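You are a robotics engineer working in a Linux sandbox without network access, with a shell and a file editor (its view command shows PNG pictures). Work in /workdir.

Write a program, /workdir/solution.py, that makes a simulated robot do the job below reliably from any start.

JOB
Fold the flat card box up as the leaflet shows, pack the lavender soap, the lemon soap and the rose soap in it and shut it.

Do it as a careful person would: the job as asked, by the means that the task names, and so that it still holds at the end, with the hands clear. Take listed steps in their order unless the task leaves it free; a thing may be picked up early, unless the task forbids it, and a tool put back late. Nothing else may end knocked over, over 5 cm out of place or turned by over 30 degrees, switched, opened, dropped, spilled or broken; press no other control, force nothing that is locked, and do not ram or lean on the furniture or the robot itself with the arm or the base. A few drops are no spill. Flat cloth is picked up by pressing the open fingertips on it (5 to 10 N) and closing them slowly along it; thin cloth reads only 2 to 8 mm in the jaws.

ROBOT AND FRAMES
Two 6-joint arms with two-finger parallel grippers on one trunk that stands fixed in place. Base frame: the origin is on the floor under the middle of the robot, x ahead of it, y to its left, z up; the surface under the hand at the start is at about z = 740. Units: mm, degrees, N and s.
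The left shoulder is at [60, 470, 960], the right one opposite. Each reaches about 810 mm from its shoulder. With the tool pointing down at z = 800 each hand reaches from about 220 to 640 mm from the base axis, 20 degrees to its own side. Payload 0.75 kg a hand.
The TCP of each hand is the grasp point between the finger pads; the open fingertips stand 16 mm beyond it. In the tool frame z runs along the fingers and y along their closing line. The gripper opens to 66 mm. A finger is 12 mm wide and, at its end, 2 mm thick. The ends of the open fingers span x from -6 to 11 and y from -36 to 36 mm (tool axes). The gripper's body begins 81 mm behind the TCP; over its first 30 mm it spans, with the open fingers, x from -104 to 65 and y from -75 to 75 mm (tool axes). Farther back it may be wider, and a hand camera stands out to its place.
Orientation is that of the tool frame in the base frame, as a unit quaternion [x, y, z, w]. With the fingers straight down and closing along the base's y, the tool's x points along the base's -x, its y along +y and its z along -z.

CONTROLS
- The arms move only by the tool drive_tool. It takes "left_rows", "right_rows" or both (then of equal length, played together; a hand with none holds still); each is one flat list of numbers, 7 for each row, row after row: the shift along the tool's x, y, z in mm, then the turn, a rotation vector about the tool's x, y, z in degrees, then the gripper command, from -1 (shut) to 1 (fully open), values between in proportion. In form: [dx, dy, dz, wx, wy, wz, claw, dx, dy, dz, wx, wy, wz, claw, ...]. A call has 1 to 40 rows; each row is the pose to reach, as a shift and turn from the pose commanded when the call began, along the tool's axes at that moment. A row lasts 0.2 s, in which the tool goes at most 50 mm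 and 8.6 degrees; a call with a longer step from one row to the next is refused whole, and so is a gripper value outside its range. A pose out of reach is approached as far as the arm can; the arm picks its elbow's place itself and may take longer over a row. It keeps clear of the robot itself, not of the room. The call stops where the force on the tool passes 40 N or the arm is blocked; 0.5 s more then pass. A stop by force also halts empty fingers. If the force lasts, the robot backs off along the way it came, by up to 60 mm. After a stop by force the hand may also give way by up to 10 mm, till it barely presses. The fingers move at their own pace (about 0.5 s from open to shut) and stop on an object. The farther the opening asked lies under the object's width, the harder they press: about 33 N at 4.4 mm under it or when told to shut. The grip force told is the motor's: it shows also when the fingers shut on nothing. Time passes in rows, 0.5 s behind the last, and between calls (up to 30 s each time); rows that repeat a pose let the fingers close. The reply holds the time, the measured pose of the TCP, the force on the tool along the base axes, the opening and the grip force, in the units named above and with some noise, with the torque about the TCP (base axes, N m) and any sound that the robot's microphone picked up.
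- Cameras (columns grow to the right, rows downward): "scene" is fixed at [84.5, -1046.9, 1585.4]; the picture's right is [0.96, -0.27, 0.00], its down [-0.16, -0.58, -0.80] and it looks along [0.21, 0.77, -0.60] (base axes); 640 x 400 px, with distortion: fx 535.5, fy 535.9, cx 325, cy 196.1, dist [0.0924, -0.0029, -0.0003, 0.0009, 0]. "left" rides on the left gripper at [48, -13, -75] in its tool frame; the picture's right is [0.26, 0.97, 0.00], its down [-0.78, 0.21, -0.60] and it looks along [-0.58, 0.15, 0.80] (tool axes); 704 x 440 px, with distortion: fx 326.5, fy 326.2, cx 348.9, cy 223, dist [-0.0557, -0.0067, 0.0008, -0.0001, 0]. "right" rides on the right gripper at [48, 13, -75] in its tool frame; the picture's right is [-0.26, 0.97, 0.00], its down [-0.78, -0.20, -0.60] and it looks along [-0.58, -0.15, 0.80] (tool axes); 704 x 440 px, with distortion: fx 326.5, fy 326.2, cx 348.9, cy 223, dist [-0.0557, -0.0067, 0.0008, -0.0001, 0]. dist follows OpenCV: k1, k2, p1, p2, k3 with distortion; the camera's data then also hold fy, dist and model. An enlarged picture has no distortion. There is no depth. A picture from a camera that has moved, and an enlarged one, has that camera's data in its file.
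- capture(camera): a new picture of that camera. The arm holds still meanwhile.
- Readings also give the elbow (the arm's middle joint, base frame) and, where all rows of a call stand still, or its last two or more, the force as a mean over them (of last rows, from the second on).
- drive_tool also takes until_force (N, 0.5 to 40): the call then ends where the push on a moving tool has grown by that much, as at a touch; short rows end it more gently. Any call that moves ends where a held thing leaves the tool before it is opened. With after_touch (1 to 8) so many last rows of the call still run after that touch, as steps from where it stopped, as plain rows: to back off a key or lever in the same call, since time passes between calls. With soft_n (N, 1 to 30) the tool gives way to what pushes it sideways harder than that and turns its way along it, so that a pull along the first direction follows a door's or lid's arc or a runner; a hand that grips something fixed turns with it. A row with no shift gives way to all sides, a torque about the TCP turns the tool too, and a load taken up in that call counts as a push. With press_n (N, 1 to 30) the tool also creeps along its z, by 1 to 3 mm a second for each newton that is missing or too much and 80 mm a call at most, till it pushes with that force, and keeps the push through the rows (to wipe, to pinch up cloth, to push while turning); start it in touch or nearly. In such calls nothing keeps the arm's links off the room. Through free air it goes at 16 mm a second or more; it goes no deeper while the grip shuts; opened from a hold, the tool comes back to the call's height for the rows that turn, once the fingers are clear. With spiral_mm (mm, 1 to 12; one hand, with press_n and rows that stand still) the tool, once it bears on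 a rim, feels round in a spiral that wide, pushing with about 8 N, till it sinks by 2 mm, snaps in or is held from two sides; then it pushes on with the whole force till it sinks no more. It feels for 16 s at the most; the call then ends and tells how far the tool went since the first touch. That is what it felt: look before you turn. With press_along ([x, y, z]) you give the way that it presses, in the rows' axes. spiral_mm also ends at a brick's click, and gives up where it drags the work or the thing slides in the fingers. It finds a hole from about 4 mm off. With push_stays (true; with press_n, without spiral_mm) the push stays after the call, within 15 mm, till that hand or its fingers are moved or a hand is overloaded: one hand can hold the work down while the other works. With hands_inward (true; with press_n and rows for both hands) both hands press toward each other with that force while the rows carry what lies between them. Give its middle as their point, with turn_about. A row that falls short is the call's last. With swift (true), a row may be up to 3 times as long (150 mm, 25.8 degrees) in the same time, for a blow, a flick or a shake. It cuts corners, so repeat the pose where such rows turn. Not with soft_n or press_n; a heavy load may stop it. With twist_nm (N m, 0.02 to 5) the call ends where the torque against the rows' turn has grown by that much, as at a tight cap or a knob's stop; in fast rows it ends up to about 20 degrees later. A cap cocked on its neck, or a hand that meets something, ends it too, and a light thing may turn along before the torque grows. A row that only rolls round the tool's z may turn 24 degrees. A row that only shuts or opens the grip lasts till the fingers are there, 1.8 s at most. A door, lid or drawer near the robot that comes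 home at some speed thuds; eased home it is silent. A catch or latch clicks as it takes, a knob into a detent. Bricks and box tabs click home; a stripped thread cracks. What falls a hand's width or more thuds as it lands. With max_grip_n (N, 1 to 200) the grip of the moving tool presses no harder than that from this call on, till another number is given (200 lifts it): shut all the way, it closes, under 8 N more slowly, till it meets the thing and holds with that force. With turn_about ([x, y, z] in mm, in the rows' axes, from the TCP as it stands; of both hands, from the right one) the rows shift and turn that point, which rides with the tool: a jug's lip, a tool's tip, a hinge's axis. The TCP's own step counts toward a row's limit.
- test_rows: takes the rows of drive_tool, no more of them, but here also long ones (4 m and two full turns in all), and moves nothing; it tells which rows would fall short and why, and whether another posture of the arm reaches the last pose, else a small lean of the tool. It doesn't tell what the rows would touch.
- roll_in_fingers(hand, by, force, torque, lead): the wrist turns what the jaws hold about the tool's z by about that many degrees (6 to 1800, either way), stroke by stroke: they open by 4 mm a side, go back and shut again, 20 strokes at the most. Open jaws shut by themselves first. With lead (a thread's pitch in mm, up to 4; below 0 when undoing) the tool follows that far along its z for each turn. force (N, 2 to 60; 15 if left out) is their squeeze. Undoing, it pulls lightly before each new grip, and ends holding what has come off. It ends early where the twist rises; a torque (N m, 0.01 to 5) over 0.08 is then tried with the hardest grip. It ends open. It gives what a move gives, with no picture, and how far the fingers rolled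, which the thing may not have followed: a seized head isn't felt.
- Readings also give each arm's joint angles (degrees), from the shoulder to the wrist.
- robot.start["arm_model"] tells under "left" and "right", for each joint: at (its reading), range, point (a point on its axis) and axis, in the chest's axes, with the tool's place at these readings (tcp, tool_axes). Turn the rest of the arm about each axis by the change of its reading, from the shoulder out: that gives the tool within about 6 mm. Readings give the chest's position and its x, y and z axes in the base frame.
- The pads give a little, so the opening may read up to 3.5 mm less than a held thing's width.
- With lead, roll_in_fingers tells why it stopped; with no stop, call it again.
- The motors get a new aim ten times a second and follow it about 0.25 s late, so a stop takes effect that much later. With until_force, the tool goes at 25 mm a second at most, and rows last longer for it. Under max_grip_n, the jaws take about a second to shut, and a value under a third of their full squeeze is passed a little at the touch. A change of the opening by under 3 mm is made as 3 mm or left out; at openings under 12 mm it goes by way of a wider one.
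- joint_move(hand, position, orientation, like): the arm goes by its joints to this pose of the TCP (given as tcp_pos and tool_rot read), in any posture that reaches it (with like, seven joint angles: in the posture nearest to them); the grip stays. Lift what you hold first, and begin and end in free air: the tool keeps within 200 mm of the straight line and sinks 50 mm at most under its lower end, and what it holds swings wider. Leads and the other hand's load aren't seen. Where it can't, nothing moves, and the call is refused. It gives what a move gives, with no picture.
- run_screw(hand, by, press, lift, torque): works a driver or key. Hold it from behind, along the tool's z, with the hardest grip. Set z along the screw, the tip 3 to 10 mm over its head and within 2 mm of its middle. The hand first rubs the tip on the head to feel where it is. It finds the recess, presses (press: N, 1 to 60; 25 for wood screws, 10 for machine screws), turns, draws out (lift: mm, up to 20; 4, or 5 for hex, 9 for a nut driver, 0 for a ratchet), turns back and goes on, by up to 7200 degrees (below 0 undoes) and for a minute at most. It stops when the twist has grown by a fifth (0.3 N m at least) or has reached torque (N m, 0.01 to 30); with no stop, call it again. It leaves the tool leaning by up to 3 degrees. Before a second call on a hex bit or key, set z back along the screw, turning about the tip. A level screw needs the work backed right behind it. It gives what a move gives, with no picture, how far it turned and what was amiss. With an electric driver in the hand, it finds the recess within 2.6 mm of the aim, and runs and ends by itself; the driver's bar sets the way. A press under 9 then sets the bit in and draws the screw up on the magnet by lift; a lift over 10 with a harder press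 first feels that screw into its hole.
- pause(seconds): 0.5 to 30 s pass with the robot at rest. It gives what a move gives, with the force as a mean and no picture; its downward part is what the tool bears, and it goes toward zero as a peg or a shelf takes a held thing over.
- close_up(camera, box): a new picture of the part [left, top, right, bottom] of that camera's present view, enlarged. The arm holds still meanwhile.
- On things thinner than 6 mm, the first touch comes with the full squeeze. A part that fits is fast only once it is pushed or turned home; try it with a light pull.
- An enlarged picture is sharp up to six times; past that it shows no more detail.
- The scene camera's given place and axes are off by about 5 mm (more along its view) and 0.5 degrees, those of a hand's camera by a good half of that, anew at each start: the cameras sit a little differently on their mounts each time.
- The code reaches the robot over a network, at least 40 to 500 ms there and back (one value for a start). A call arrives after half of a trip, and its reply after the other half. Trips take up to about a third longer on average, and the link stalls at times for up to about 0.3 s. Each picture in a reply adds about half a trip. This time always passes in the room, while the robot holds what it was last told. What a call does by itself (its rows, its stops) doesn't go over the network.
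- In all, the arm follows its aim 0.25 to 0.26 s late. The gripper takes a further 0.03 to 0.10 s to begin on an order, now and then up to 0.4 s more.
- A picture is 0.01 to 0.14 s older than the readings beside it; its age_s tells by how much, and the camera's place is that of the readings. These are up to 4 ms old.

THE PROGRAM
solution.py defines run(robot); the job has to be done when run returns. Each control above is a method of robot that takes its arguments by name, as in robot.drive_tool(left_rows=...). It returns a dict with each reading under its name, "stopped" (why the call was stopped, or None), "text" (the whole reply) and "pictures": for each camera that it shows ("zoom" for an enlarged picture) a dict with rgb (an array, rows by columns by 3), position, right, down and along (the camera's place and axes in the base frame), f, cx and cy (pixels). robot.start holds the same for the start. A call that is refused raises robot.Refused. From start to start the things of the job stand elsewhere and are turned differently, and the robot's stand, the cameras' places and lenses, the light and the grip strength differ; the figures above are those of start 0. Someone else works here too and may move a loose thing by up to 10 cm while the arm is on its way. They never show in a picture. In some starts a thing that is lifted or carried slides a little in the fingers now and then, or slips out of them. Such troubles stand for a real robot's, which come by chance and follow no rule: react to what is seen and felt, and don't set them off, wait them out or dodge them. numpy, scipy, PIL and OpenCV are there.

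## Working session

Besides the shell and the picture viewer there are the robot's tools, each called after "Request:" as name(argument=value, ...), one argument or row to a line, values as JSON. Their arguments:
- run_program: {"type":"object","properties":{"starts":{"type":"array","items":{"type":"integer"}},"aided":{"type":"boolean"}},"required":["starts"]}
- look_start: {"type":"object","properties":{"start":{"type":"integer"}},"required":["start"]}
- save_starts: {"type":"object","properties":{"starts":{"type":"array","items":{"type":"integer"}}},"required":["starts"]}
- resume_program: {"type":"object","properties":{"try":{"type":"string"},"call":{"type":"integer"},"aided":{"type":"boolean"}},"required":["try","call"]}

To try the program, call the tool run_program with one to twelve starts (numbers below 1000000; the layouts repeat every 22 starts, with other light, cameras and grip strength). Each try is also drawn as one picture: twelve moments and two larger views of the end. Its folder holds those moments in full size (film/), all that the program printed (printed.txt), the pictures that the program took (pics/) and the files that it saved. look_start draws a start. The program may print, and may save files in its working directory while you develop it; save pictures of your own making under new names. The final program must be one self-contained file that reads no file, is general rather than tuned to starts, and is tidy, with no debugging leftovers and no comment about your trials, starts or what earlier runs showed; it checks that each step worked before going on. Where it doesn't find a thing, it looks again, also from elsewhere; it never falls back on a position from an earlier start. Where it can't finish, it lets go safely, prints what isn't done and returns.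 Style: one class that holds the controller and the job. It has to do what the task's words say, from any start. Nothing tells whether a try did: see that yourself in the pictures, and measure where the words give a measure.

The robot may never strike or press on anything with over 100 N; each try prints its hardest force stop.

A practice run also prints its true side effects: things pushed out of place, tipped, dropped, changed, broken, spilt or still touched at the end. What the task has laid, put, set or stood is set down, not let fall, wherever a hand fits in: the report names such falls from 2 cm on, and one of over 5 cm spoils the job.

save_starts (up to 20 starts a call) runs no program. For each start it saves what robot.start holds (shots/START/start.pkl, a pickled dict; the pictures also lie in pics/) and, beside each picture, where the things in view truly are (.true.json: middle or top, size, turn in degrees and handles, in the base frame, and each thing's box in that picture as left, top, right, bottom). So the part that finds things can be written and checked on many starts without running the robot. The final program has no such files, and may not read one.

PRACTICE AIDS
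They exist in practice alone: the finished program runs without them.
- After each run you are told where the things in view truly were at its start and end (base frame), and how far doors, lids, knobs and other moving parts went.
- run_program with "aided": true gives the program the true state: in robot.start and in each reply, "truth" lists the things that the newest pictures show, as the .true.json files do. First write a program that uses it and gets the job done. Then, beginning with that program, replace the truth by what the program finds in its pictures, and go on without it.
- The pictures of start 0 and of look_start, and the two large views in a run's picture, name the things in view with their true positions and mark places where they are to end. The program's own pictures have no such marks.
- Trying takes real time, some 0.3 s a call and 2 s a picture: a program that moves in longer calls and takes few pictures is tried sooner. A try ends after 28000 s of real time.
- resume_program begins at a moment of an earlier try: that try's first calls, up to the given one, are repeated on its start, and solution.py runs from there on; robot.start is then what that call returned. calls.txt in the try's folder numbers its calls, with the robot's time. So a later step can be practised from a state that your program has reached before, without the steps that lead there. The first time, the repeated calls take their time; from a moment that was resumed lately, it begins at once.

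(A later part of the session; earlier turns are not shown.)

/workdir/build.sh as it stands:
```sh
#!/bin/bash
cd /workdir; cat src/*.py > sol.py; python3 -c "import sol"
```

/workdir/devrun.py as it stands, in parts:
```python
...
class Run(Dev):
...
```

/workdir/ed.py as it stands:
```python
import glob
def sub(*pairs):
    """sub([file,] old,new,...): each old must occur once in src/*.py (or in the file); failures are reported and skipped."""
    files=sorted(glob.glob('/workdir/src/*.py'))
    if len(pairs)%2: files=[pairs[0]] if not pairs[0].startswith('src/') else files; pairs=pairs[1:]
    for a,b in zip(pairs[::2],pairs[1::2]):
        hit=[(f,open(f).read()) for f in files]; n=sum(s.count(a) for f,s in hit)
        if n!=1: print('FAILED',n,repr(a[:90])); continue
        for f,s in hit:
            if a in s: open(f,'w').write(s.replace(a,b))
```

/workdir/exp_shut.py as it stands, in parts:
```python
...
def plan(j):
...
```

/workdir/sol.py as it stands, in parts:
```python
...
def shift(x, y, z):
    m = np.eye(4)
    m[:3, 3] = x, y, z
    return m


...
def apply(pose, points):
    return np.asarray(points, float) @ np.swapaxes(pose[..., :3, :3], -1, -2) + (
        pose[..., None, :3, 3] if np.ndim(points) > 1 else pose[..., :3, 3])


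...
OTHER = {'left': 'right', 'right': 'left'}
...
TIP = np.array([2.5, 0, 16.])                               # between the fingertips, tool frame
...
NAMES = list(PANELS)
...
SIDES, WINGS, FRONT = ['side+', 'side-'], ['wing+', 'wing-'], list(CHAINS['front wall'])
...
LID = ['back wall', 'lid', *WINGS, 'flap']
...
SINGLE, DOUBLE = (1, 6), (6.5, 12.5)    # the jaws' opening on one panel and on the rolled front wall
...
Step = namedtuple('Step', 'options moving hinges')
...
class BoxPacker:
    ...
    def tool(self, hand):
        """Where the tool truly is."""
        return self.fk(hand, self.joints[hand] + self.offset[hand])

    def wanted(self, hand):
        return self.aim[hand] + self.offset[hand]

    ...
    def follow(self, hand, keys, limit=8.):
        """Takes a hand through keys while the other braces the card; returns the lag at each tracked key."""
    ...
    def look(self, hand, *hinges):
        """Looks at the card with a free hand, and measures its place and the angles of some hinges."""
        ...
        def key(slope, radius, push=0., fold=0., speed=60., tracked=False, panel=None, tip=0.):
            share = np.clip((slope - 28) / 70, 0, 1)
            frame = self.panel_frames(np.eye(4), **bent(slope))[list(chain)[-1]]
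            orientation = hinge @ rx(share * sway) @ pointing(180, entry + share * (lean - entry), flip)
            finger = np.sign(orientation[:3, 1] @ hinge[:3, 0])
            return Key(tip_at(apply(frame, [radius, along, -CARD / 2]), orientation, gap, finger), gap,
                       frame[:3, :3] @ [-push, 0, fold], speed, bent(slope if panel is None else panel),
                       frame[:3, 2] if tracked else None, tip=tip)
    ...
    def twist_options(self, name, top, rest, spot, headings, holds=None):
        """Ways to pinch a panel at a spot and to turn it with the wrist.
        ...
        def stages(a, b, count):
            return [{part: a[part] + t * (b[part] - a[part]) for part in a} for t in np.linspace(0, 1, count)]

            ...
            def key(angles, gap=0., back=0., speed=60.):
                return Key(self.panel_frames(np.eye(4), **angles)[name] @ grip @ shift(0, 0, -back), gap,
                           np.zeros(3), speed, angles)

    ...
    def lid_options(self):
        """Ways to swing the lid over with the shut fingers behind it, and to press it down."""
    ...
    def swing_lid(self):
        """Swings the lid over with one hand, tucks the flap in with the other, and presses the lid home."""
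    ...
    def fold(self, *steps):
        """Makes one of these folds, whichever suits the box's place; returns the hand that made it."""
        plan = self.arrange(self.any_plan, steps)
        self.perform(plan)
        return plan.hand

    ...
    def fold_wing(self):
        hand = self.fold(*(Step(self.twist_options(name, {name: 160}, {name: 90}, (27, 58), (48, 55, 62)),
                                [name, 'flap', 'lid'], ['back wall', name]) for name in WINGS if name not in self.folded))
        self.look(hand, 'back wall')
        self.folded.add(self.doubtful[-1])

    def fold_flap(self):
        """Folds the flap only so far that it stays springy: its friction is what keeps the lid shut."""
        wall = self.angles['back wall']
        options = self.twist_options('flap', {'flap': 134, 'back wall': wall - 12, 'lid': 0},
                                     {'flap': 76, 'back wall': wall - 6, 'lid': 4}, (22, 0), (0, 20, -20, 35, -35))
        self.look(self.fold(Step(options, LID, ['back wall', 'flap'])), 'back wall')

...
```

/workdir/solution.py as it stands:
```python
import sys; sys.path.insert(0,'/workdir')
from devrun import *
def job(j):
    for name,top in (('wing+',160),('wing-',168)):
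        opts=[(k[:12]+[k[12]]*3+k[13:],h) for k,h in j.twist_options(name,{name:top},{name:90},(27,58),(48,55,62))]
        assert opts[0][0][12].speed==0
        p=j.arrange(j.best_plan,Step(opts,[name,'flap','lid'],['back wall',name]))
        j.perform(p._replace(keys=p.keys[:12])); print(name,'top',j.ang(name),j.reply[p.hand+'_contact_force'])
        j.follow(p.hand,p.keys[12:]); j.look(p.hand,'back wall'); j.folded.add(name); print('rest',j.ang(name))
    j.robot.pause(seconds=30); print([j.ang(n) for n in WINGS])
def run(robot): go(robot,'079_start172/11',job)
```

```bash
cd /workdir && python3 - <<'E'
from ed import sub
sub('''# by which the other hand tips the box forward meanwhile, whether that hand still holds the box, and
# the range in which the jaws' opening has to lie.
Key = namedtuple('Key', 'pose gap force speed angles track squeeze tip held grip',
                 defaults=[(0., 0., 0.), 60., {}, None, 200., 0., True, None])''',
'''# by which the other hand tips the box forward meanwhile, whether that hand still holds the box, the
# range in which the jaws' opening has to lie, and the lag that tells of a jam.
Key = namedtuple('Key', 'pose gap force speed angles track squeeze tip held grip jam',
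                 defaults=[(0., 0., 0.), 60., {}, None, 200., 0., True, None, np.inf])''',
'''class NoPath(Trouble):
    """A hand cannot get to where it is wanted."""
''','''class NoPath(Trouble):
    """A hand cannot get to where it is wanted."""


class Jam(Trouble):
    """A panel does not follow the hand that folds it."""
''',
'''                extra = np.clip(extra + .8 * lags[-1] / give, -limit / 4, limit)
''','''                extra = np.clip(extra + .8 * lag / give, -2, 8)
                if lag > key.jam:
                    raise Jam('the card is jammed')
''',
'''                lags.append((tip - apply(self.tool(hand), TIP)) @ track)
''','''                lag = (tip - apply(self.tool(hand), TIP)) @ track
''',
'''    def follow(self, hand, keys, limit=8.):
        """Takes a hand through keys while the other braces the card; returns the lag at each tracked key."""
        other, turn, extra, lags, pending, braces = OTHER[hand], self.box[:3, :3], 0., [], [], []''',
'''    def follow(self, hand, keys):
        """Takes a hand through keys, making up for its lag by more force, while the other braces the card."""
        other, turn, extra, pending, braces = OTHER[hand], self.box[:3, :3], 0., [], []''',
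'''            pending, braces = [], []
        return lags
''','''            pending, braces = [], []
''',
'''        return self.follow(plan.hand, plan.keys)''','''        self.follow(plan.hand, plan.keys)''',
'''frame[:3, 2] if fold else None, held=slope <= 104 and now < 85)''',
'''frame[:3, 2] if fold else None, held=slope <= 104 and now < 85,
                           jam=7 if 130 < slope < 160 else np.inf)''',
'''    def twist_options(self, name, top, rest, spot, headings, holds=None):''',
'''    def twist_options(self, name, top, rest, spot, headings, holds=None, dwell=1):''',
'''        The open jaws may start with a skew, which shortens the wrist's turn."""''',
'''        The open jaws may start with a skew, which shortens the wrist's turn.
        The longer the panel dwells at the top, the less it springs back."""''',
'''key(top)._replace(grip=SINGLE), key(top, speed=0), *map(key, stages(top, rest, 4)[1:]),''',
'''key(top)._replace(grip=SINGLE), *[key(top, speed=0)] * dwell, *map(key, stages(top, rest, 4)[1:]),''',
'''{name: 90}, (27, 58), (48, 55, 62)),
                                [name, 'flap', 'lid'], ['back wall', name]) for name in WINGS if name not in self.folded))''',
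'''{name: 90}, (27, 58), (48, 55, 62), dwell=4),
                                [name, 'flap', 'lid'], ['back wall', name]) for name in WINGS if name not in self.folded))''',
'''        self.look(self.swing_lid(), 'lid')
''','''        """Shuts the lid; if its wings have caught on the sides before, they and the flap are folded anew first."""
        while not self.folded.issuperset(WINGS):
            self.fold_wing()
        if 'flap' not in self.folded:
            self.fold_flap()
        try:
            hand = self.swing_lid()
        except Jam:
            self.folded -= {*WINGS, 'flap'}
            self.angles.update({'back wall': 43., 'lid': 18., **dict.fromkeys(WINGS, 84.)})
            raise
        self.look(hand, 'lid')
''',
'''        self.look(self.fold(Step(options, LID, ['back wall', 'flap'])), 'back wall')
''','''        self.look(self.fold(Step(options, LID, ['back wall', 'flap'])), 'back wall')
        self.folded.add('flap')
''',
'# the ears and wings that are done','# the ears, wings and flap that are done')
E
grep -n "follow(" src/*.py devj.py devrun.py; cat src/6_move.py src/7_pack.py
```

```text
src/4_plan.py:169:    def follow(self, hand, keys):
src/4_plan.py:224:        self.follow(plan.hand, plan.keys)
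src/8_shut.py:45:        self.follow(plan.hand, plan.keys[-6:])
src/9_job.py:47:                self.follow(plan.hand, plan.keys[-10:-1])
src/9_job.py:48:        self.follow(plan.hand, plan.keys[-1:])

    # ------------------------------------------------------------------ moving the box

    def wall_grips(self, walls=NAMES):
        """Poses, in the box's frame, in which the jaws take an upright wall from above."""
        spots = {name: (25, 0) for name in SIDES if name in walls and abs(self.angles[name] - 90) < 20}
        if self.angles['inner wall'] > 80:
            spots = {'front wall': (18, 3.5), **spots}
        return np.array([tip_at(apply(self.crease(name) @ ry(-self.angles[name]), [height, along, inward]),
                                self.crease(name) @ ry(90 - self.angles[name]) @ rx(sway) @ pointing(180, 0, flip))
                         for (name, (height, inward)), sway, along, flip in product(
                             spots.items(), (0, -18, 18, -36, 36), (0, -35, 35, -60, 60), (90, -90))])

    def way_to(self, goal):
        """A hand and its pose on the card that can take the box to a goal: by a wall, or else by pressing."""
        boxes, best = [blend(self.box, goal, t) for t in np.linspace(0, 1, 17)], (3., None, None)
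        if min(map(self.card_room, boxes[1:])) < min(7, self.card_room(self.box) - 1):
            return None
        grips = self.wall_grips()
        for hand in HANDS:
            poses = grips if len(grips) else inv(self.box) @ self.presses(hand, self.box, [(0, 0)], 200, tilt=20)
            if len(poses):
                margin = np.min([self.postures(hand, box @ poses, 36 * bool(len(grips)), np.zeros(3),
                                               self.panel_frames(box), 14)[2] for box in boxes[::4]], axis=0).clip(max=10)
                best = max(best, (margin.max(), hand, poses[margin.argmax()]), key=lambda way: way[0])
        return best[1:] if best[1] else None

    def carry(self, hand, grip, goal):
        """Takes the box to a new place by one of its walls."""
        self.pinch(hand, grip)
        self.move({hand: [Way(shift(0, 0, 2) @ blend(self.box, goal, t) @ grip, 0) for t in np.linspace(0, 1, 5)]
                   + [Way(goal @ grip, 0)]}, speed=70, turn=15)
        self.box = goal
        self.let_go()

    def drag(self, hand, hold, wanted, force):
        """Presses the fingertips on a thing and shifts it; returns how far they got."""
        self.press(hand, hold, force)
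        start, pull = apply(self.tool(hand), TIP), np.zeros(3)
        for attempt in range(4):
            lag = (start + wanted - apply(self.tool(hand), TIP)) * [1, 1, 0]
            if np.linalg.norm(lag) < 5:
                break
            pull += .3 * force * unit(lag) if attempt == 0 else .15 * lag.clip(-12, 12)
            self.move({hand: [Way(shift(*wanted) @ self.box @ hold, 0, pull - force * UP)]}, speed=40)
        moved = (apply(self.tool(hand), TIP) - start) * [1, 1, 0]
        self.let_go()
        return moved

    def slide(self, hand, hold, goal):
        """Pushes the flat blank to a new place."""
        self.box = shift(*self.drag(hand, hold, (goal - self.box)[:3, 3], 12.)) @ self.box

    def places(self):
        """Poses that the box might be given, those that suit both arms first."""
        now = heading(self.box[:3, 0])
        turns = now + np.arange(-48, 49, 12) if len(self.wall_grips()) else [now]
        found = np.array(list(product(range(250, 470, 15), range(-240, 121, 20), turns)), float)
        found += self.random.uniform(-1, 1, 3) * [7, 10, 6 * (len(turns) > 1)] * bool(self.again)
        effort = (np.linalg.norm((found - [350, -20, 0]) * [1, 1, 2.5], axis=1)
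                  + np.linalg.norm((found - [*self.box[:2, 3], now]) * [1, 1, 2.5], axis=1) / 2)
        return (shift(x, y, self.box[2, 3]) @ rz(turn) for x, y, turn in found[effort.argsort()])

    def arrange(self, planner, step):
        """Plans a step, and first moves the box if the step cannot be done where it lies."""
        for least in (3, 3, 2, 1):
            plan = planner(self.box, step)
            if plan.margin > least:
                return plan
            found, tried = [], 0
            for goal in self.places():
                if self.card_room(goal) > max(12 - 2 * self.again, 6):
                    margin, tried = planner(goal, step).margin, tried + 1
                    if margin > max(4 - self.again, 2) and (way := self.way_to(goal)):
                        found.append((margin, goal, way))
                    if found and found[-1][0] >= 10 or len(found) > 12 or tried > 400:
                        break
            if not found:
                break
            _, goal, (hand, pose) = max(found, key=lambda option: option[0])
            self.let_go()
            self.park(OTHER[hand])
            (self.carry if len(self.wall_grips()) else self.slide)(hand, pose, goal)
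            self.look(hand)
        raise Trouble('there is no place for the box where the hands can work on it')

    # ------------------------------------------------------------------ the soaps

    def soap_scores(self, view, name, poses):
        """How well a view shows a soap whose top lies in these poses: by its outline and its ends' hue."""
        light = np.log(view.rgb + 4)

        def colours(points):
            pixels = np.round(self.project(view.lens, view.pose, apply(poses, points))).astype(int)
            return light[pixels[..., 1].clip(0, len(light) - 1), pixels[..., 0].clip(0, light.shape[1] - 1)]

        outline = np.array([(x, y, 0) for x in (-30, -15, 0, 15, 30) for y in (-23, 23)]
                           + [(x, y, 0) for x in (-37.5, 37.5) for y in (-15, 0, 15)])
        outward = np.trunc(outline / SOAP * 2)
        facing = apply(inv(poses), view.pose[:3, 3]) @ outward.T > abs(outline * outward).sum(1) + 15
        foot = outline - facing[..., None] * SOAP[2] * UP
        within = colours(foot + np.where(facing[..., None], 4 * UP - outward, -2.5 * outward))
        contrast = np.linalg.norm(within - colours(foot + 2.5 * outward), axis=-1)
        band = colours([(x, y, 0) for x in (-14, 0, 14) for y in (-18, -10, 10, 18)])
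        white = np.sort(band, 1)[:, 6:].mean(1)
        hue, tolerance, darkest = HUES[name]
        score = np.tanh(contrast / .35).mean(1) * np.clip(2.2 - 4 * (white - np.sort(band, 1)[:, 2]).max(1), 0, 1)
        for side in (-1, 1):
            ends = colours([(side * x, y, 0) for x in (24, 29, 34) for y in (-17, 0, 17)]) - white[:, None]
            tints = ends[..., ::2] - ends[..., 1:2]
            fitting = (np.clip((tolerance - abs((heading(tints) - hue + 180) % 360 - 180)) / 8, 0, 1)
                       * np.clip(np.linalg.norm(tints, axis=-1) / .03, 0, 1) * (ends[..., 1] > darkest))
            score *= np.minimum(fitting.mean(1) * 1.3, 1)
        return score

    def find_soaps(self, view, base=BOARD):
        """The poses of the tops of the soaps that a view shows, if they lie so high above the table."""
        red, green, blue = np.moveaxis(view.rgb / (np.median(view.rgb[view.table], 0) if view.table.any() else 128), -1, 0)
        pale = (green > .85) & (red > 1.02 * green) & (blue > 1.04 * green)
        points = MAP.reshape(-1, 3) * [1, 1, 0] + (self.box[2, 3] + base + SOAP[2]) * UP
        points = points[(self.sample(pale, self.project(view.lens, view.pose, points)) > .5)
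                        & (self.lookup(self.tall, points) > 0) & (self.lookup(self.top, points) > -30)]
        rough = np.tile(rz(np.arange(0, 180, 10)), (len(points), 1, 1))
        rough[:, :3, 3] = np.repeat(points, 18, 0)
        nudges = [np.array([shift(x, y, 0) @ rz(turn) for x, y, turn in product(np.arange(-2, 3) * step, repeat=3)])
                  for step in (1.6, .8, .4)]
        found, soaps = [], {}
        for name in HUES if len(points) else ():
            poses = rough
            for kept, nudge in zip((12, 3, 1), nudges):
                poses = poses[self.soap_scores(view, name, poses).argsort()[-kept:]]
                poses = (poses[:, None] @ nudge).reshape(-1, 4, 4)
            scores = self.soap_scores(view, name, poses)
            found.append((scores.max(), name, poses[scores.argmax()]))
        for score, name, pose in sorted(found, key=lambda soap: -soap[0]):
            if score > .55 and all(np.linalg.norm((pose - other)[:3, 3]) > 35 for other in soaps.values()):
                soaps[name] = pose
        return soaps

    def in_box(self, point):
        return (abs(apply(inv(self.box), point)[:2]) < 75).all()

    def soaps_in(self, view):
        """The soaps that a view shows, each at the height that its place calls for: in the box, on the table or board."""
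        high, low, soaps = self.find_soaps(view), self.find_soaps(view, CARD / 2), {}
        for name, top in {**low, **high}.items():
            ring = apply(top, [(x, y, -SOAP[2]) for x, y in product((-30, 0, 30), (-33, 33))])
            bare = self.sample(view.table, self.project(view.lens, view.pose, ring)).mean() > .6
            if name in (likely := low if bare or self.in_box(top[:3, 3]) else high):
                soaps[name] = likely[name]
        return soaps

    def see_soap(self, view, name):
        """Notes where a hand's view shows a soap, and the others that are still to pack; tells whether it does."""
        soaps = self.soaps_in(view)
        self.soaps.update({other: top for other, top in soaps.items()
                           if other == name or other not in self.packed and not self.in_box(top[:3, 3])})
        return name in soaps

    def seek_soap(self, name):
        """Looks for a soap where it was last seen, then where the scene camera shows it, then all round."""
        def places():
            if name in self.soaps:
                yield self.soaps.pop(name)[:3, 3]
            self.park(*HANDS)
            if name in (soaps := self.soaps_in(self.capture('scene'))):
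                yield soaps[name][:3, 3]
            yield from apply(self.box, [(x, y, 30) for y in (0, 200, 360) for x in (0, 170, -170)])

        for place in places():
            if place[0] < PLATE_FRONT:
                continue
            inside = self.in_box(place)
            hand = self.looker if inside else self.nearest_hand(place)
            self.park(OTHER[hand])
            square = place + np.array([(x, y, 0) for x, y in product(range(-80, 81, 40), repeat=2)])
            view = self.view_from(hand, np.vstack([square, self.outer_rim()[::3]]) if inside else square,
                                  lambda eyes: 2 * unit(eyes - place)[:, 2], near=190, far=290)
            if inside:
                self.locate(view)
            if self.see_soap(view, name):
                return
        raise Trouble(f'the {name} soap is not to be seen')

    @staticmethod
    def nearest_hand(point):
        return min(HANDS, key=lambda hand: np.linalg.norm(point - SHOULDER[hand]))

    def grip_margins(self, hand, poses, gap, box, name):
        """The margins that poses at a soap leave, and those straight above them."""
        q, _, margin = self.postures(hand, np.array([poses, shift(0, 0, LIFT) @ poses]), gap, np.zeros(3),
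                                     self.panel_frames(box), 10)
        centres, radii = self.spheres(hand, np.nan_to_num(q), gap)
        for other in self.other_soaps(box, name):
            margin = np.minimum(margin, (self.off_soap(other, centres) - radii).min(-1) + 2)
        return margin.min(0)

    def other_soaps(self, box, name):
        return [pose for other, pose in self.soaps.items() if other != name] + [box @ p for p in self.packed.values()]

    def soap_room(self, top, box, name):
        """How far a soap in this pose would keep from the others."""
        outline = apply(top, [(x, y, -10) for x, y in product(np.linspace(-37, 37, 7), (-23, 0, 23))])
        return min([self.off_soap(other, outline).min() for other in self.other_soaps(box, name)], default=99)

    def soap_plan(self, box, name):
        """The steepest grip with which a hand can take a soap to a free slot of the box; its keys are the two poses."""
        top, best = self.soaps[name], (-np.inf, Plan())
        slots = [slot for least in (15, 11, 7) for slot in box @ SLOTS if self.soap_room(slot, box, name) > least]
        slots = slots[:max(2 - len(self.packed), 1) + self.again]
        for hand in HANDS:
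            taking = np.minimum(self.grip_margins(hand, top @ GRIPS, OPEN, box, name),
                                self.postures(hand, top @ GRIPS @ BACKED, OPEN, np.zeros(3), self.panel_frames(box))[2])
            for slot, turn in product(slots if taking.max() > 0 else (), (0, 180)):
                margin = np.minimum(taking, self.grip_margins(hand, slot @ rz(turn) @ GRIPS, SOAP[1] - 4, box, name))
                merit = np.where(margin > 0, 10 * np.minimum(margin, 6) - GRIP_EFFORTS, -np.inf)
                i = merit.argmax()
                if merit[i] > best[0]:
                    best = merit[i], Plan(margin[i], hand, (GRIPS[i], rz(turn) @ GRIPS[i]), inv(box) @ slot)
        return best[1]

    def draw_soap(self, name):
        """Draws a soap with a fingertip to where it can be gripped from above; tells whether there was such a way."""
        top = self.soaps[name]
        middle, least = top[:3, 3], min(8, self.soap_room(top, self.box, name) - 2)
        for turn, far, hand in product((90, -90, None), range(30, 260, 15), HANDS):
            outward = heading(middle - SHOULDER[hand])
            way = (rz(outward + 180) if turn is None else top @ rz(turn))[:3, 0]
            steps = [shift(*way * far * t) for t in np.linspace(0, 1, 7)]
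            if (self.grip_margins(hand, steps[-1] @ top @ STEEP, OPEN, self.box, name).max() > 12
                    and np.linalg.norm((middle + way * far - SHOULDER[hand])[:2]) < 570
                    and min(self.soap_room(step @ top, self.box, name) for step in steps) > least):
                poses = np.array([tip_at(middle, pointing(outward + sway, tilt, roll)) for tilt, sway, roll in
                                  product(range(0, 43, 6), (0, 20, -20, 40, -40, 120, -120), (90, -90))])
                margin = np.min([self.grip_margins(hand, step @ poses, 0, self.box, name) for step in steps], axis=0)
                if margin.max() > 3:
                    self.park(OTHER[hand])
                    moved = self.drag(hand, inv(self.box) @ poses[margin.clip(max=10).argmax()], way * far, 4.)
                    self.soaps[name] = shift(*moved) @ top
                    return True
        return False

    def set_down(self, hand, pose):
        """Carries the held soap to a pose, lowers it till it bears, and lets go of it."""
        gap, above = self.gap[hand], shift(0, 0, LIFT) @ pose
        self.travel(hand, Way(above, gap))
        if self.reply[hand + '_opening'] < SOAP[1] - 6:
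            self.load = None
            raise Trouble('the soap has slipped out')
        self.move({hand: [Way(shift(0, 0, 8) @ pose, gap)]})
        self.move({hand: [Way(pose, gap), Way(pose, gap, -4 * UP), Way(pose, gap)]}, speed=15)
        if self.tool(hand)[2, 3] > pose[2, 3] + 14:
            self.move({hand: [Way(above, gap)]})
            raise Trouble('something lies where the soap is to go')
        self.load = None
        self.move({hand: [Way(pose, SOAP[1] + 8)] * 2 + [Way(above, SOAP[1] + 8)]})

    def fetch_soap(self, name):
        """Takes a soap to a slot of the box, unless a last look shows that it has been moved."""
        plan, top, gap = self.arrange(self.soap_plan, name), self.soaps[name], SOAP[1] - 10
        hand = plan.hand
        self.park(OTHER[hand])
        if self.looker != hand:
            self.look(hand)
        self.travel(hand, Way(top @ plan.keys[0] @ BACKED, OPEN))
        if not self.see_soap(self.capture(hand), name):
            return
        seen = min((self.soaps[name] @ rz(turn) for turn in (0, 180)), key=lambda pose: abs(pose - top).sum())
        if np.linalg.norm(to_vector(inv(top) @ seen)) > 10:
            return
        take, put = seen @ plan.keys[0], self.box @ plan.hold @ plan.keys[1]
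        self.move({hand: [Way(take @ shift(0, 0, -30), OPEN), Way(take, OPEN)]})
        self.move({hand: [Way(take, gap)] * 4}, max_grip_n=200)
        if abs(self.reply[hand + '_opening'] - SOAP[1]) > 5:
            self.move({hand: [Way(take, OPEN), Way(shift(0, 0, LIFT) @ take, OPEN)]})
            raise Trouble(f'the {name} soap is not between the fingers')
        del self.soaps[name]
        self.load = hand, take
        self.move({hand: [Way(shift(0, 0, LIFT) @ take, gap)]})
        self.set_down(hand, put)
        self.soaps[name] = self.box @ plan.hold

    def pack(self, name):
        """Works a soap toward the box till it is seen lying in it."""
        for _ in range(6):
            self.seek_soap(name)
            top = self.soaps[name]
            corners = apply(inv(self.box) @ top, [(x, y, 0) for x, y in product(*zip(-SOAP[:2] / 2, SOAP[:2] / 2))])
            if (abs(corners[:, :2]) < 102).all():
                self.packed[name] = inv(self.box) @ self.soaps.pop(name)
                return
            steep = max(self.grip_margins(hand, top @ STEEP, OPEN, self.box, name).max() for hand in HANDS)
            if steep >= 8 or self.soap_plan(self.box, name).margin > 3 or not self.draw_soap(name):
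                self.fetch_soap(name)
        raise Trouble(f'the {name} soap does not get into the box')
```

```bash
cd /workdir && ./build.sh && (cat head.txt; echo "def run(robot): go(robot,tries=4)") > solution.py && export OMP_NUM_THREADS=1 OPENBLAS_NUM_THREADS=1 && python3 - <<'E'
import sys; sys.path.insert(0,'/workdir')
from devrun import *
import pickle
j=Run.__new__(Run)
j.angles=dict.fromkeys(NAMES,0.); j.box=shift(350,0,740); j.again=0
o=j.twist_options('wing+',{'wing+':160},{'wing+':90},(27,58),(48,55,62),dwell=4)
print(len(o),[k.speed for k in o[0][0]])
print([k.jam for k in j.lid_options()[0][0]])
E
```

```text
18 [60.0, 60.0, 60.0, 60.0, 60.0, 60.0, 60.0, 60.0, 60.0, 60.0, 60.0, 60.0, 0, 0, 0, 0, 60.0, 60.0, 60.0, 60.0, 60.0]
[inf, inf, inf, inf, inf, inf, inf, inf, inf, inf, 7, 7, 7, inf, inf, inf, inf, inf, inf, inf, 7]
```

Request:
run_program(
  starts=[179,181,182,183,185,186,187,188,191,193,194,196],
  aided=true,
)

```text
start 179: the program ran to its end; ended at 991 s after 356 calls; force stops 0; side effects: none; picture: runs/083_start179/film.png
truly, at the start (base frame, mm): flat card box middle [330.0, 0.0, 741.0], turned -180.0 degrees; lavender soap middle [235.0, 309.0, 761.0], turned -81.0 degrees; flat card box inside top [330.0, -2.0, 743.0], turned -180.0 degrees; lemon soap middle [315.0, 317.0, 761.0], turned -86.0 degrees; rose soap middle [394.0, 325.0, 761.0], turned -80.0 degrees; flat card box right side middle [214.0, 0.0, 741.0], turned to 0.0 degrees (shut 90.0, open 0.0); flat card box front wall middle [330.0, 120.0, 741.0], turned to -0.0 degrees (shut 90.0, open 0.0); flat card box right front ear middle [214.0, 122.0, 741.0], turned to -0.0 degrees (shut 90.0, open 0.0); flat card box wall top middle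 [330.0, 148.0, 741.0], turned to -0.0 degrees (shut 90.0, open 0.0); flat card box inner wall middle [330.0, 175.0, 741.0], turned to 0.0 degrees (shut 90.0, open 0.0); flat card box left side middle [446.0, 0.0, 741.0], turned to 0.0 degrees (shut 90.0, open 0.0); flat card box back wall middle [330.0, -121.0, 741.0], turned to -0.0 degrees (shut 90.0, open 0.0); flat card box left front ear middle [446.0, 122.0, 741.0], turned to -0.0 degrees (shut 90.0, open 0.0); flat card box right back ear middle [215.0, -121.0, 741.0], turned to 0.0 degrees (shut 90.0, open 0.0); soap board middle [315.0, 317.0, 745.0], turned -84.0 degrees; flat card box left back ear middle [445.0, -121.0, 741.0], turned to 0.0 degrees (shut 90.0, open 0.0)
truly, at the end (base frame, mm): flat card box middle [350.0, -20.0, 741.0], turned -168.0 degrees; lavender soap middle [391.0, -55.0, 754.0], turned 102.0 degrees; flat card box inside top [351.0, -22.0, 743.0], turned -168.0 degrees; lemon soap middle [318.0, -69.0, 754.0], turned -78.0 degrees; rose soap middle [340.0, 19.0, 754.0], turned -167.0 degrees; soap board middle [315.0, 317.0, 745.0], turned -84.0 degrees; flat card box right back ear middle [307.0, -125.0, 765.0], turned to 89.4 degrees (shut 90.0, open 0.0); flat card box back wall middle [371.0, -116.0, 766.0], turned to 87.4 degrees (shut 90.0, open 0.0)
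truly, parts that move: flat card box right side turns from 90 (shut) to 0 (open) degrees: 0 at the start, 0 to 156.3 on the way, 90.4 at the end; flat card box front wall turns from 90 (shut) to 0 (open) degrees: -0 at the start, -1.4 to 91 on the way, 89.5 at the end; flat card box right front ear turns from 90 (shut) to 0 (open) degrees: -0 at the start, -64 to 150.5 on the way, 89.6 at the end; flat card box wall top turns from 90 (shut) to 0 (open) degrees: -0 at the start, -0.8 to 98.6 on the way, 80.6 at the end; flat card box inner wall turns from 90 (shut) to 0 (open) degrees: 0 at the start, 0 to 109.6 on the way, 98.4 at the end; flat card box left side turns from 90 (shut) to 0 (open) degrees: 0 at the start, 0 to 145.1 on the way, 89.3 at the end; flat card box back wall turns from 90 (shut) to 0 (open) degrees: -0 at the start, -0.9 to 90.5 on the way, 87.4 at the end; flat card box left front ear turns from 90 (shut) to 0 (open) degrees: -0 at the start, -24.5 to 149.8 on the way, 89.6 at the end
14 DONE

start 181: the program ran to its end; ended at 990 s after 354 calls; force stops 0; side effects: none; picture: runs/083_start181/film.png
truly, at the start (base frame, mm): flat card box middle [330.0, 0.0, 741.0], turned -180.0 degrees; lavender soap middle [249.0, 334.0, 761.0], turned -95.0 degrees; flat card box inside top [330.0, -2.0, 743.0], turned -180.0 degrees; lemon soap middle [329.0, 324.0, 761.0], turned -100.0 degrees; rose soap middle [408.0, 313.0, 761.0], turned -94.0 degrees; flat card box left side middle [446.0, 0.0, 741.0], turned to 0.0 degrees (shut 90.0, open 0.0); soap board middle [329.0, 324.0, 745.0], turned -98.0 degrees; flat card box front wall middle [330.0, 120.0, 741.0], turned to -0.0 degrees (shut 90.0, open 0.0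); flat card box back wall middle [330.0, -121.0, 741.0], turned to -0.0 degrees (shut 90.0, open 0.0); flat card box right side middle [214.0, 0.0, 741.0], turned to 0.0 degrees (shut 90.0, open 0.0); flat card box wall top middle [330.0, 148.0, 741.0], turned to -0.0 degrees (shut 90.0, open 0.0); flat card box left front ear middle [446.0, 122.0, 741.0], turned to -0.0 degrees (shut 90.0, open 0.0); flat card box left back ear middle [445.0, -121.0, 741.0], turned to 0.0 degrees (shut 90.0, open 0.0); flat card box inner wall middle [330.0, 175.0, 741.0], turned to 0.0 degrees (shut 90.0, open 0.0); flat card box right front ear middle [214.0, 122.0, 741.0], turned to -0.0 degrees (shut 90.0, open 0.0); flat card box right back ear middle [215.0, -121.0, 741.0], turned to 0.0 degrees (shut 90.0, open 0.0)
truly, at the end (base frame, mm): flat card box middle [358.0, -18.0, 741.0], turned -165.0 degrees; lavender soap middle [401.0, -54.0, 754.0], turned -75.0 degrees; flat card box inside top [359.0, -20.0, 743.0], turned -165.0 degrees; lemon soap middle [330.0, -68.0, 754.0], turned -75.0 degrees; rose soap middle [345.0, 20.0, 754.0], turned -164.0 degrees; soap board middle [329.0, 324.0, 745.0], turned -98.0 degrees; flat card box right back ear middle [321.0, -125.0, 765.0], turned to 89.5 degrees (shut 90.0, open 0.0); flat card box back wall middle [384.0, -113.0, 766.0], turned to 87.4 degrees (shut 90.0, open 0.0)
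truly, parts that move: flat card box left side turns from 90 (shut) to 0 (open) degrees: 0 at the start, 0 to 146.7 on the way, 89.2 at the end; flat card box front wall turns from 90 (shut) to 0 (open) degrees: -0 at the start, -0.4 to 90.7 on the way, 89.5 at the end; flat card box back wall turns from 90 (shut) to 0 (open) degrees: -0 at the start, -0.9 to 90.5 on the way, 87.4 at the end; flat card box right side turns from 90 (shut) to 0 (open) degrees: 0 at the start, 0 to 156.2 on the way, 91 at the end; flat card box wall top turns from 90 (shut) to 0 (open) degrees: -0 at the start, -0.8 to 98.4 on the way, 80.5 at the end; flat card box left front ear turns from 90 (shut) to 0 (open) degrees: -0 at the start, -27.9 to 151.2 on the way, 89.6 at the end; flat card box left back ear turns from 90 (shut) to 0 (open) degrees: 0 at the start, -27.9 to 151.8 on the way, 89.6 at the end; flat card box inner wall turns from 90 (shut) to 0 (open) degrees: 0 at the start, 0 to 109.3 on the way, 98.6 at the end
14 DONE

start 182: the program ran to its end; ended at 1113 s after 449 calls; force stops 0; side effects: none; picture: runs/083_start182/film.png
truly, at the start (base frame, mm): flat card box middle [268.0, -198.0, 741.0], turned 135.0 degrees; lavender soap middle [416.0, 95.0, 761.0], turned -129.0 degrees; lemon soap middle [475.0, 41.0, 761.0], turned -134.0 degrees; rose soap middle [534.0, -13.0, 761.0], turned -128.0 degrees; flat card box left front ear middle [437.0, -193.0, 741.0], turned to -0.0 degrees (shut 90.0, open 0.0); flat card box right front ear middle [273.0, -30.0, 741.0], turned to -0.0 degrees (shut 90.0, open 0.0); flat card box left side middle [350.0, -280.0, 741.0], turned to 0.0 degrees (shut 90.0, open 0.0); soap board middle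 [475.0, 41.0, 745.0], turned -132.0 degrees; flat card box inner wall middle [392.0, -74.0, 741.0], turned to 0.0 degrees (shut 90.0, open 0.0); flat card box wall top middle [373.0, -93.0, 741.0], turned to -0.0 degrees (shut 90.0, open 0.0); flat card box front wall middle [354.0, -113.0, 741.0], turned to -0.0 degrees (shut 90.0, open 0.0); flat card box left back ear middle [265.0, -365.0, 741.0], turned to 0.0 degrees (shut 90.0, open 0.0); flat card box right side middle [187.0, -116.0, 741.0], turned to 0.0 degrees (shut 90.0, open 0.0); flat card box back wall middle [183.0, -284.0, 741.0], turned to -0.0 degrees (shut 90.0, open 0.0); card box leaflet middle [631.0, -501.0, 873.0], turned -139.0 degrees; flat card box left lid wing middle [174.0, -442.0, 741.0], turned to 0.0 degrees (shut 90.0, open 0.0)
truly, at the end (base frame, mm): flat card box middle [317.0, -107.0, 741.0], turned -166.0 degrees; flat card box inside top [317.0, -109.0, 743.0], turned -166.0 degrees; card box leaflet middle [631.0, -501.0, 873.0], turned -139.0 degrees; flat card box back wall middle [341.0, -202.0, 766.0], turned to 87.4 degrees (shut 90.0, open 0.0); flat card box lid middle [319.0, -114.0, 789.0], turned to 93.1 degrees (shut 90.0, open 0.0); flat card box right lid wing middle [234.0, -132.0, 770.0], turned to 91.6 degrees (shut 90.0, open 0.0); flat card box right side middle [228.0, -129.0, 766.0], turned to 90.0 degrees (shut 90.0, open 0.0)
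truly, parts that move: flat card box left front ear turns from 90 (shut) to 0 (open) degrees: -0 at the start, -71.2 to 149.4 on the way, 89.6 at the end; flat card box right front ear turns from 90 (shut) to 0 (open) degrees: -0 at the start, -56.2 to 152.9 on the way, 89.6 at the end; flat card box left side turns from 90 (shut) to 0 (open) degrees: 0 at the start, 0 to 158.6 on the way, 91.3 at the end; flat card box inner wall turns from 90 (shut) to 0 (open) degrees: 0 at the start, 0 to 109.9 on the way, 97.7 at the end; flat card box wall top turns from 90 (shut) to 0 (open) degrees: -0 at the start, -0.7 to 98.6 on the way, 81.4 at the end; flat card box front wall turns from 90 (shut) to 0 (open) degrees: -0 at the start, -2.1 to 90.7 on the way, 89.5 at the end; flat card box left back ear turns from 90 (shut) to 0 (open) degrees: 0 at the start, -71.2 to 152.4 on the way, 89.5 at the end; flat card box right side turns from 90 (shut) to 0 (open) degrees: 0 at the start, 0 to 154 on the way, 90 at the end
13 Trouble: the rose soap is not to be seen
13 Trouble: the rose soap is not to be seen
14 DONE

start 183: the program ran to its end; ended at 80 s after 39 calls; force stops 0; side effects: none; picture: runs/083_start183/film.png
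truly, at the start (base frame, mm): flat card box middle [268.0, -198.0, 741.0], turned 135.0 degrees; lavender soap middle [454.0, 103.0, 761.0], turned -137.0 degrees; flat card box inside top [267.0, -199.0, 743.0], turned 135.0 degrees; lemon soap middle [505.0, 42.0, 761.0], turned -142.0 degrees; rose soap middle [556.0, -20.0, 761.0], turned -136.0 degrees; flat card box right front ear middle [273.0, -30.0, 741.0], turned to -0.0 degrees (shut 90.0, open 0.0); flat card box left side middle [350.0, -280.0, 741.0], turned to 0.0 degrees (shut 90.0, open 0.0); flat card box inner wall middle [392.0, -74.0, 741.0], turned to 0.0 degrees (shut 90.0, open 0.0); flat card box wall top middle [373.0, -93.0, 741.0], turned to -0.0 degrees (shut 90.0, open 0.0); flat card box front wall middle [354.0, -113.0, 741.0], turned to -0.0 degrees (shut 90.0, open 0.0); soap board middle [505.0, 42.0, 745.0], turned -140.0 degrees; flat card box left front ear middle [437.0, -193.0, 741.0], turned to -0.0 degrees (shut 90.0, open 0.0); card box leaflet middle [467.0, -540.0, 873.0], turned -139.0 degrees; flat card box left back ear middle [265.0, -365.0, 741.0], turned to 0.0 degrees (shut 90.0, open 0.0); flat card box right side middle [187.0, -116.0, 741.0], turned to 0.0 degrees (shut 90.0, open 0.0); flat card box back wall middle [183.0, -284.0, 741.0], turned to -0.0 degrees (shut 90.0, open 0.0)
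truly, at the end (base frame, mm): flat card box middle [268.0, -198.0, 741.0], turned 135.0 degrees; lavender soap middle [454.0, 103.0, 761.0], turned -137.0 degrees; flat card box inside top [267.0, -199.0, 743.0], turned 135.0 degrees; lemon soap middle [505.0, 42.0, 761.0], turned -142.0 degrees; rose soap middle [556.0, -20.0, 761.0], turned -136.0 degrees; card box leaflet middle [467.0, -540.0, 873.0], turned -139.0 degrees; flat card box left back ear middle [265.0, -365.0, 741.0], turned to 0.0 degrees (shut 90.0, open 0.0); flat card box left side middle [350.0, -280.0, 741.0], turned to 0.0 degrees (shut 90.0, open 0.0); flat card box left lid wing middle [174.0, -442.0, 741.0], turned to 0.0 degrees (shut 90.0, open 0.0); flat card box back wall middle [183.0, -284.0, 741.0], turned to -0.0 degrees (shut 90.0, open 0.0); flat card box left front ear middle [437.0, -193.0, 741.0], turned to -0.0 degrees (shut 90.0, open 0.0); flat card box lid middle [101.0, -365.0, 741.0], turned to 0.0 degrees (shut 90.0, open 0.0); flat card box front wall middle [354.0, -113.0, 741.0], turned to -0.0 degrees (shut 90.0, open 0.0); flat card box wall top middle [373.0, -93.0, 741.0], turned to -0.0 degrees (shut 90.0, open 0.0)
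truly, parts that move: flat card box right front ear turns from 90 (shut) to 0 (open) degrees: -0 at the start, -0 to -0 on the way, -0 at the end; flat card box left side turns from 90 (shut) to 0 (open) degrees: 0 at the start, 0 to 0 on the way, 0 at the end; flat card box inner wall turns from 90 (shut) to 0 (open) degrees: 0 at the start, 0 to 0 on the way, 0 at the end; flat card box wall top turns from 90 (shut) to 0 (open) degrees: -0 at the start, -0 to -0 on the way, -0 at the end; flat card box front wall turns from 90 (shut) to 0 (open) degrees: -0 at the start, -0 to -0 on the way, -0 at the end; flat card box left front ear turns from 90 (shut) to 0 (open) degrees: -0 at the start, -0 to -0 on the way, -0 at the end; flat card box left back ear turns from 90 (shut) to 0 (open) degrees: 0 at the start, 0 to 0 on the way, 0 at the end; flat card box right side turns from 90 (shut) to 0 (open) degrees: 0 at the start, 0 to 0 on the way, 0 at the end
0 Trouble: the cameras do not agree on where the blank lies
0 Trouble: the left hand finds no free path
0 Trouble: the left hand finds no free path
0 Trouble: the left hand finds no free path
0 FAILED find the blank

start 185: the program ran to its end; ended at 924 s after 354 calls; force stops 0; side effects: none; picture: runs/083_start185/film.png
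truly, at the start (base frame, mm): flat card box middle [339.0, -127.0, 741.0], turned 135.0 degrees; lavender soap middle [513.0, 165.0, 761.0], turned -127.0 degrees; flat card box inside top [338.0, -129.0, 743.0], turned 135.0 degrees; lemon soap middle [575.0, 114.0, 761.0], turned -132.0 degrees; rose soap middle [636.0, 63.0, 761.0], turned -126.0 degrees; flat card box back wall middle [254.0, -213.0, 741.0], turned to -0.0 degrees (shut 90.0, open 0.0); flat card box left side middle [421.0, -209.0, 741.0], turned to 0.0 degrees (shut 90.0, open 0.0); flat card box right side middle [257.0, -46.0, 741.0], turned to 0.0 degrees (shut 90.0, open 0.0); flat card box right front ear middle [344.0, 41.0, 741.0], turned to -0.0 degrees (shut 90.0, open 0.0); flat card box left back ear middle [336.0, -294.0, 741.0], turned to 0.0 degrees (shut 90.0, open 0.0); flat card box right back ear middle [173.0, -131.0, 741.0], turned to 0.0 degrees (shut 90.0, open 0.0); flat card box front wall middle [425.0, -42.0, 741.0], turned to -0.0 degrees (shut 90.0, open 0.0); flat card box wall top middle [444.0, -23.0, 741.0], turned to -0.0 degrees (shut 90.0, open 0.0); flat card box left front ear middle [507.0, -123.0, 741.0], turned to -0.0 degrees (shut 90.0, open 0.0); soap board middle [575.0, 114.0, 745.0], turned -130.0 degrees; flat card box inner wall middle [463.0, -4.0, 741.0], turned to 0.0 degrees (shut 90.0, open 0.0)
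truly, at the end (base frame, mm): flat card box middle [356.0, -63.0, 741.0], turned -177.0 degrees; lavender soap middle [316.0, -104.0, 754.0], turned -88.0 degrees; flat card box inside top [356.0, -65.0, 743.0], turned -177.0 degrees; lemon soap middle [391.0, -101.0, 754.0], turned -87.0 degrees; rose soap middle [349.0, -22.0, 754.0], turned -179.0 degrees; card box leaflet middle [655.0, -427.0, 873.0], turned -138.0 degrees; flat card box back wall middle [361.0, -161.0, 766.0], turned to 87.4 degrees (shut 90.0, open 0.0); flat card box right back ear middle [296.0, -160.0, 766.0], turned to 89.4 degrees (shut 90.0, open 0.0); flat card box left back ear middle [425.0, -153.0, 765.0], turned to 89.4 degrees (shut 90.0, open 0.0)
truly, parts that move: flat card box back wall turns from 90 (shut) to 0 (open) degrees: -0 at the start, -0.7 to 90.5 on the way, 87.4 at the end; flat card box left side turns from 90 (shut) to 0 (open) degrees: 0 at the start, 0 to 156.9 on the way, 90.2 at the end; flat card box right side turns from 90 (shut) to 0 (open) degrees: 0 at the start, 0 to 156.7 on the way, 89.3 at the end; flat card box right front ear turns from 90 (shut) to 0 (open) degrees: -0 at the start, -60.9 to 151.7 on the way, 89.6 at the end; flat card box left back ear turns from 90 (shut) to 0 (open) degrees: 0 at the start, -65.3 to 153.3 on the way, 89.4 at the end; flat card box right back ear turns from 90 (shut) to 0 (open) degrees: 0 at the start, -65.1 to 148.1 on the way, 89.4 at the end; flat card box front wall turns from 90 (shut) to 0 (open) degrees: -0 at the start, -1.8 to 90.7 on the way, 89.5 at the end; flat card box wall top turns from 90 (shut) to 0 (open) degrees: -0 at the start, -0.7 to 98.9 on the way, 81 at the end
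14 DONE

start 186: the program ran to its end; ended at 1172 s after 392 calls; force stops 1, the hardest at 40 N; side effects: none; picture: runs/083_start186/film.png
truly, at the start (base frame, mm): flat card box middle [269.0, -198.0, 741.0], turned 135.0 degrees; lavender soap middle [430.0, 106.0, 761.0], turned -126.0 degrees; flat card box inside top [267.0, -199.0, 743.0], turned 135.0 degrees; lemon soap middle [492.0, 56.0, 761.0], turned -131.0 degrees; rose soap middle [555.0, 6.0, 761.0], turned -125.0 degrees; flat card box left side middle [350.0, -280.0, 741.0], turned to 0.0 degrees (shut 90.0, open 0.0); flat card box right front ear middle [273.0, -30.0, 741.0], turned to -0.0 degrees (shut 90.0, open 0.0); soap board middle [492.0, 56.0, 745.0], turned -129.0 degrees; flat card box left front ear middle [437.0, -193.0, 741.0], turned to -0.0 degrees (shut 90.0, open 0.0); flat card box front wall middle [354.0, -113.0, 741.0], turned to -0.0 degrees (shut 90.0, open 0.0); flat card box inner wall middle [392.0, -74.0, 741.0], turned to 0.0 degrees (shut 90.0, open 0.0); flat card box wall top middle [373.0, -93.0, 741.0], turned to -0.0 degrees (shut 90.0, open 0.0); flat card box left back ear middle [265.0, -365.0, 741.0], turned to 0.0 degrees (shut 90.0, open 0.0); flat card box back wall middle [183.0, -284.0, 741.0], turned to -0.0 degrees (shut 90.0, open 0.0); flat card box right side middle [187.0, -116.0, 741.0], turned to 0.0 degrees (shut 90.0, open 0.0); card box leaflet middle [542.0, -486.0, 873.0], turned -140.0 degrees
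truly, at the end (base frame, mm): flat card box middle [348.0, -84.0, 741.0], turned -178.0 degrees; lavender soap middle [380.0, -127.0, 754.0], turned -89.0 degrees; flat card box inside top [348.0, -86.0, 743.0], turned -178.0 degrees; lemon soap middle [314.0, -127.0, 754.0], turned 93.0 degrees; rose soap middle [344.0, -46.0, 754.0], turned -1.0 degrees; card box leaflet middle [542.0, -486.0, 873.0], turned -140.0 degrees; flat card box back wall middle [351.0, -182.0, 766.0], turned to 87.4 degrees (shut 90.0, open 0.0); flat card box right back ear middle [287.0, -180.0, 765.0], turned to 89.4 degrees (shut 90.0, open 0.0); flat card box left back ear middle [416.0, -176.0, 765.0], turned to 89.4 degrees (shut 90.0, open 0.0); flat card box lid middle [348.0, -92.0, 788.0], turned to 93.5 degrees (shut 90.0, open 0.0)
truly, parts that move: flat card box left side turns from 90 (shut) to 0 (open) degrees: 0 at the start, 0 to 158.9 on the way, 90 at the end; flat card box right front ear turns from 90 (shut) to 0 (open) degrees: -0 at the start, -57.4 to 149.6 on the way, 89.6 at the end; flat card box left front ear turns from 90 (shut) to 0 (open) degrees: -0 at the start, -72.4 to 147.3 on the way, 89.6 at the end; flat card box front wall turns from 90 (shut) to 0 (open) degrees: -0 at the start, -3.2 to 90.6 on the way, 89.5 at the end; flat card box inner wall turns from 90 (shut) to 0 (open) degrees: 0 at the start, 0 to 109.2 on the way, 97.2 at the end; flat card box wall top turns from 90 (shut) to 0 (open) degrees: -0 at the start, -0.9 to 98.6 on the way, 81.9 at the end; flat card box left back ear turns from 90 (shut) to 0 (open) degrees: 0 at the start, -72.4 to 152.8 on the way, 89.4 at the end; flat card box back wall turns from 90 (shut) to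 0 (open) degrees: -0 at the start, -1.1 to 90.5 on the way, 87.4 at the end
5 Trouble: stopped in row 9 (right hand): the force on the tool passed i
14 DONE

start 187: the program ran to its end; ended at 1081 s after 413 calls; force stops 0; side effects: none; picture: runs/083_start187/film.png
truly, at the start (base frame, mm): flat card box middle [268.0, -198.0, 741.0], turned 135.0 degrees; lavender soap middle [443.0, 120.0, 761.0], turned -128.0 degrees; flat card box inside top [267.0, -199.0, 743.0], turned 135.0 degrees; lemon soap middle [504.0, 68.0, 761.0], turned -133.0 degrees; rose soap middle [564.0, 15.0, 761.0], turned -127.0 degrees; flat card box left front ear middle [437.0, -193.0, 741.0], turned to -0.0 degrees (shut 90.0, open 0.0); flat card box left side middle [350.0, -280.0, 741.0], turned to 0.0 degrees (shut 90.0, open 0.0); flat card box front wall middle [354.0, -113.0, 741.0], turned to -0.0 degrees (shut 90.0, open 0.0); flat card box wall top middle [373.0, -93.0, 741.0], turned to -0.0 degrees (shut 90.0, open 0.0); flat card box inner wall middle [392.0, -74.0, 741.0], turned to 0.0 degrees (shut 90.0, open 0.0); flat card box right front ear middle [273.0, -30.0, 741.0], turned to -0.0 degrees (shut 90.0, open 0.0); flat card box left back ear middle [265.0, -365.0, 741.0], turned to 0.0 degrees (shut 90.0, open 0.0); soap board middle [504.0, 68.0, 745.0], turned -131.0 degrees; flat card box right side middle [187.0, -116.0, 741.0], turned to 0.0 degrees (shut 90.0, open 0.0); flat card box back wall middle [183.0, -284.0, 741.0], turned to -0.0 degrees (shut 90.0, open 0.0); card box leaflet middle [589.0, -417.0, 873.0], turned -126.0 degrees
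truly, at the end (base frame, mm): flat card box middle [369.0, -78.0, 741.0], turned 170.0 degrees; lavender soap middle [324.0, -116.0, 754.0], turned -102.0 degrees; flat card box inside top [369.0, -80.0, 743.0], turned 170.0 degrees; lemon soap middle [397.0, -118.0, 754.0], turned 79.0 degrees; rose soap middle [377.0, -41.0, 754.0], turned -9.0 degrees; card box leaflet middle [589.0, -417.0, 873.0], turned -126.0 degrees; flat card box back wall middle [353.0, -175.0, 766.0], turned to 87.4 degrees (shut 90.0, open 0.0); flat card box left back ear middle [416.0, -181.0, 765.0], turned to 89.5 degrees (shut 90.0, open 0.0); flat card box right back ear middle [290.0, -160.0, 765.0], turned to 89.5 degrees (shut 90.0, open 0.0); flat card box lid middle [368.0, -85.0, 788.0], turned to 93.4 degrees (shut 90.0, open 0.0)
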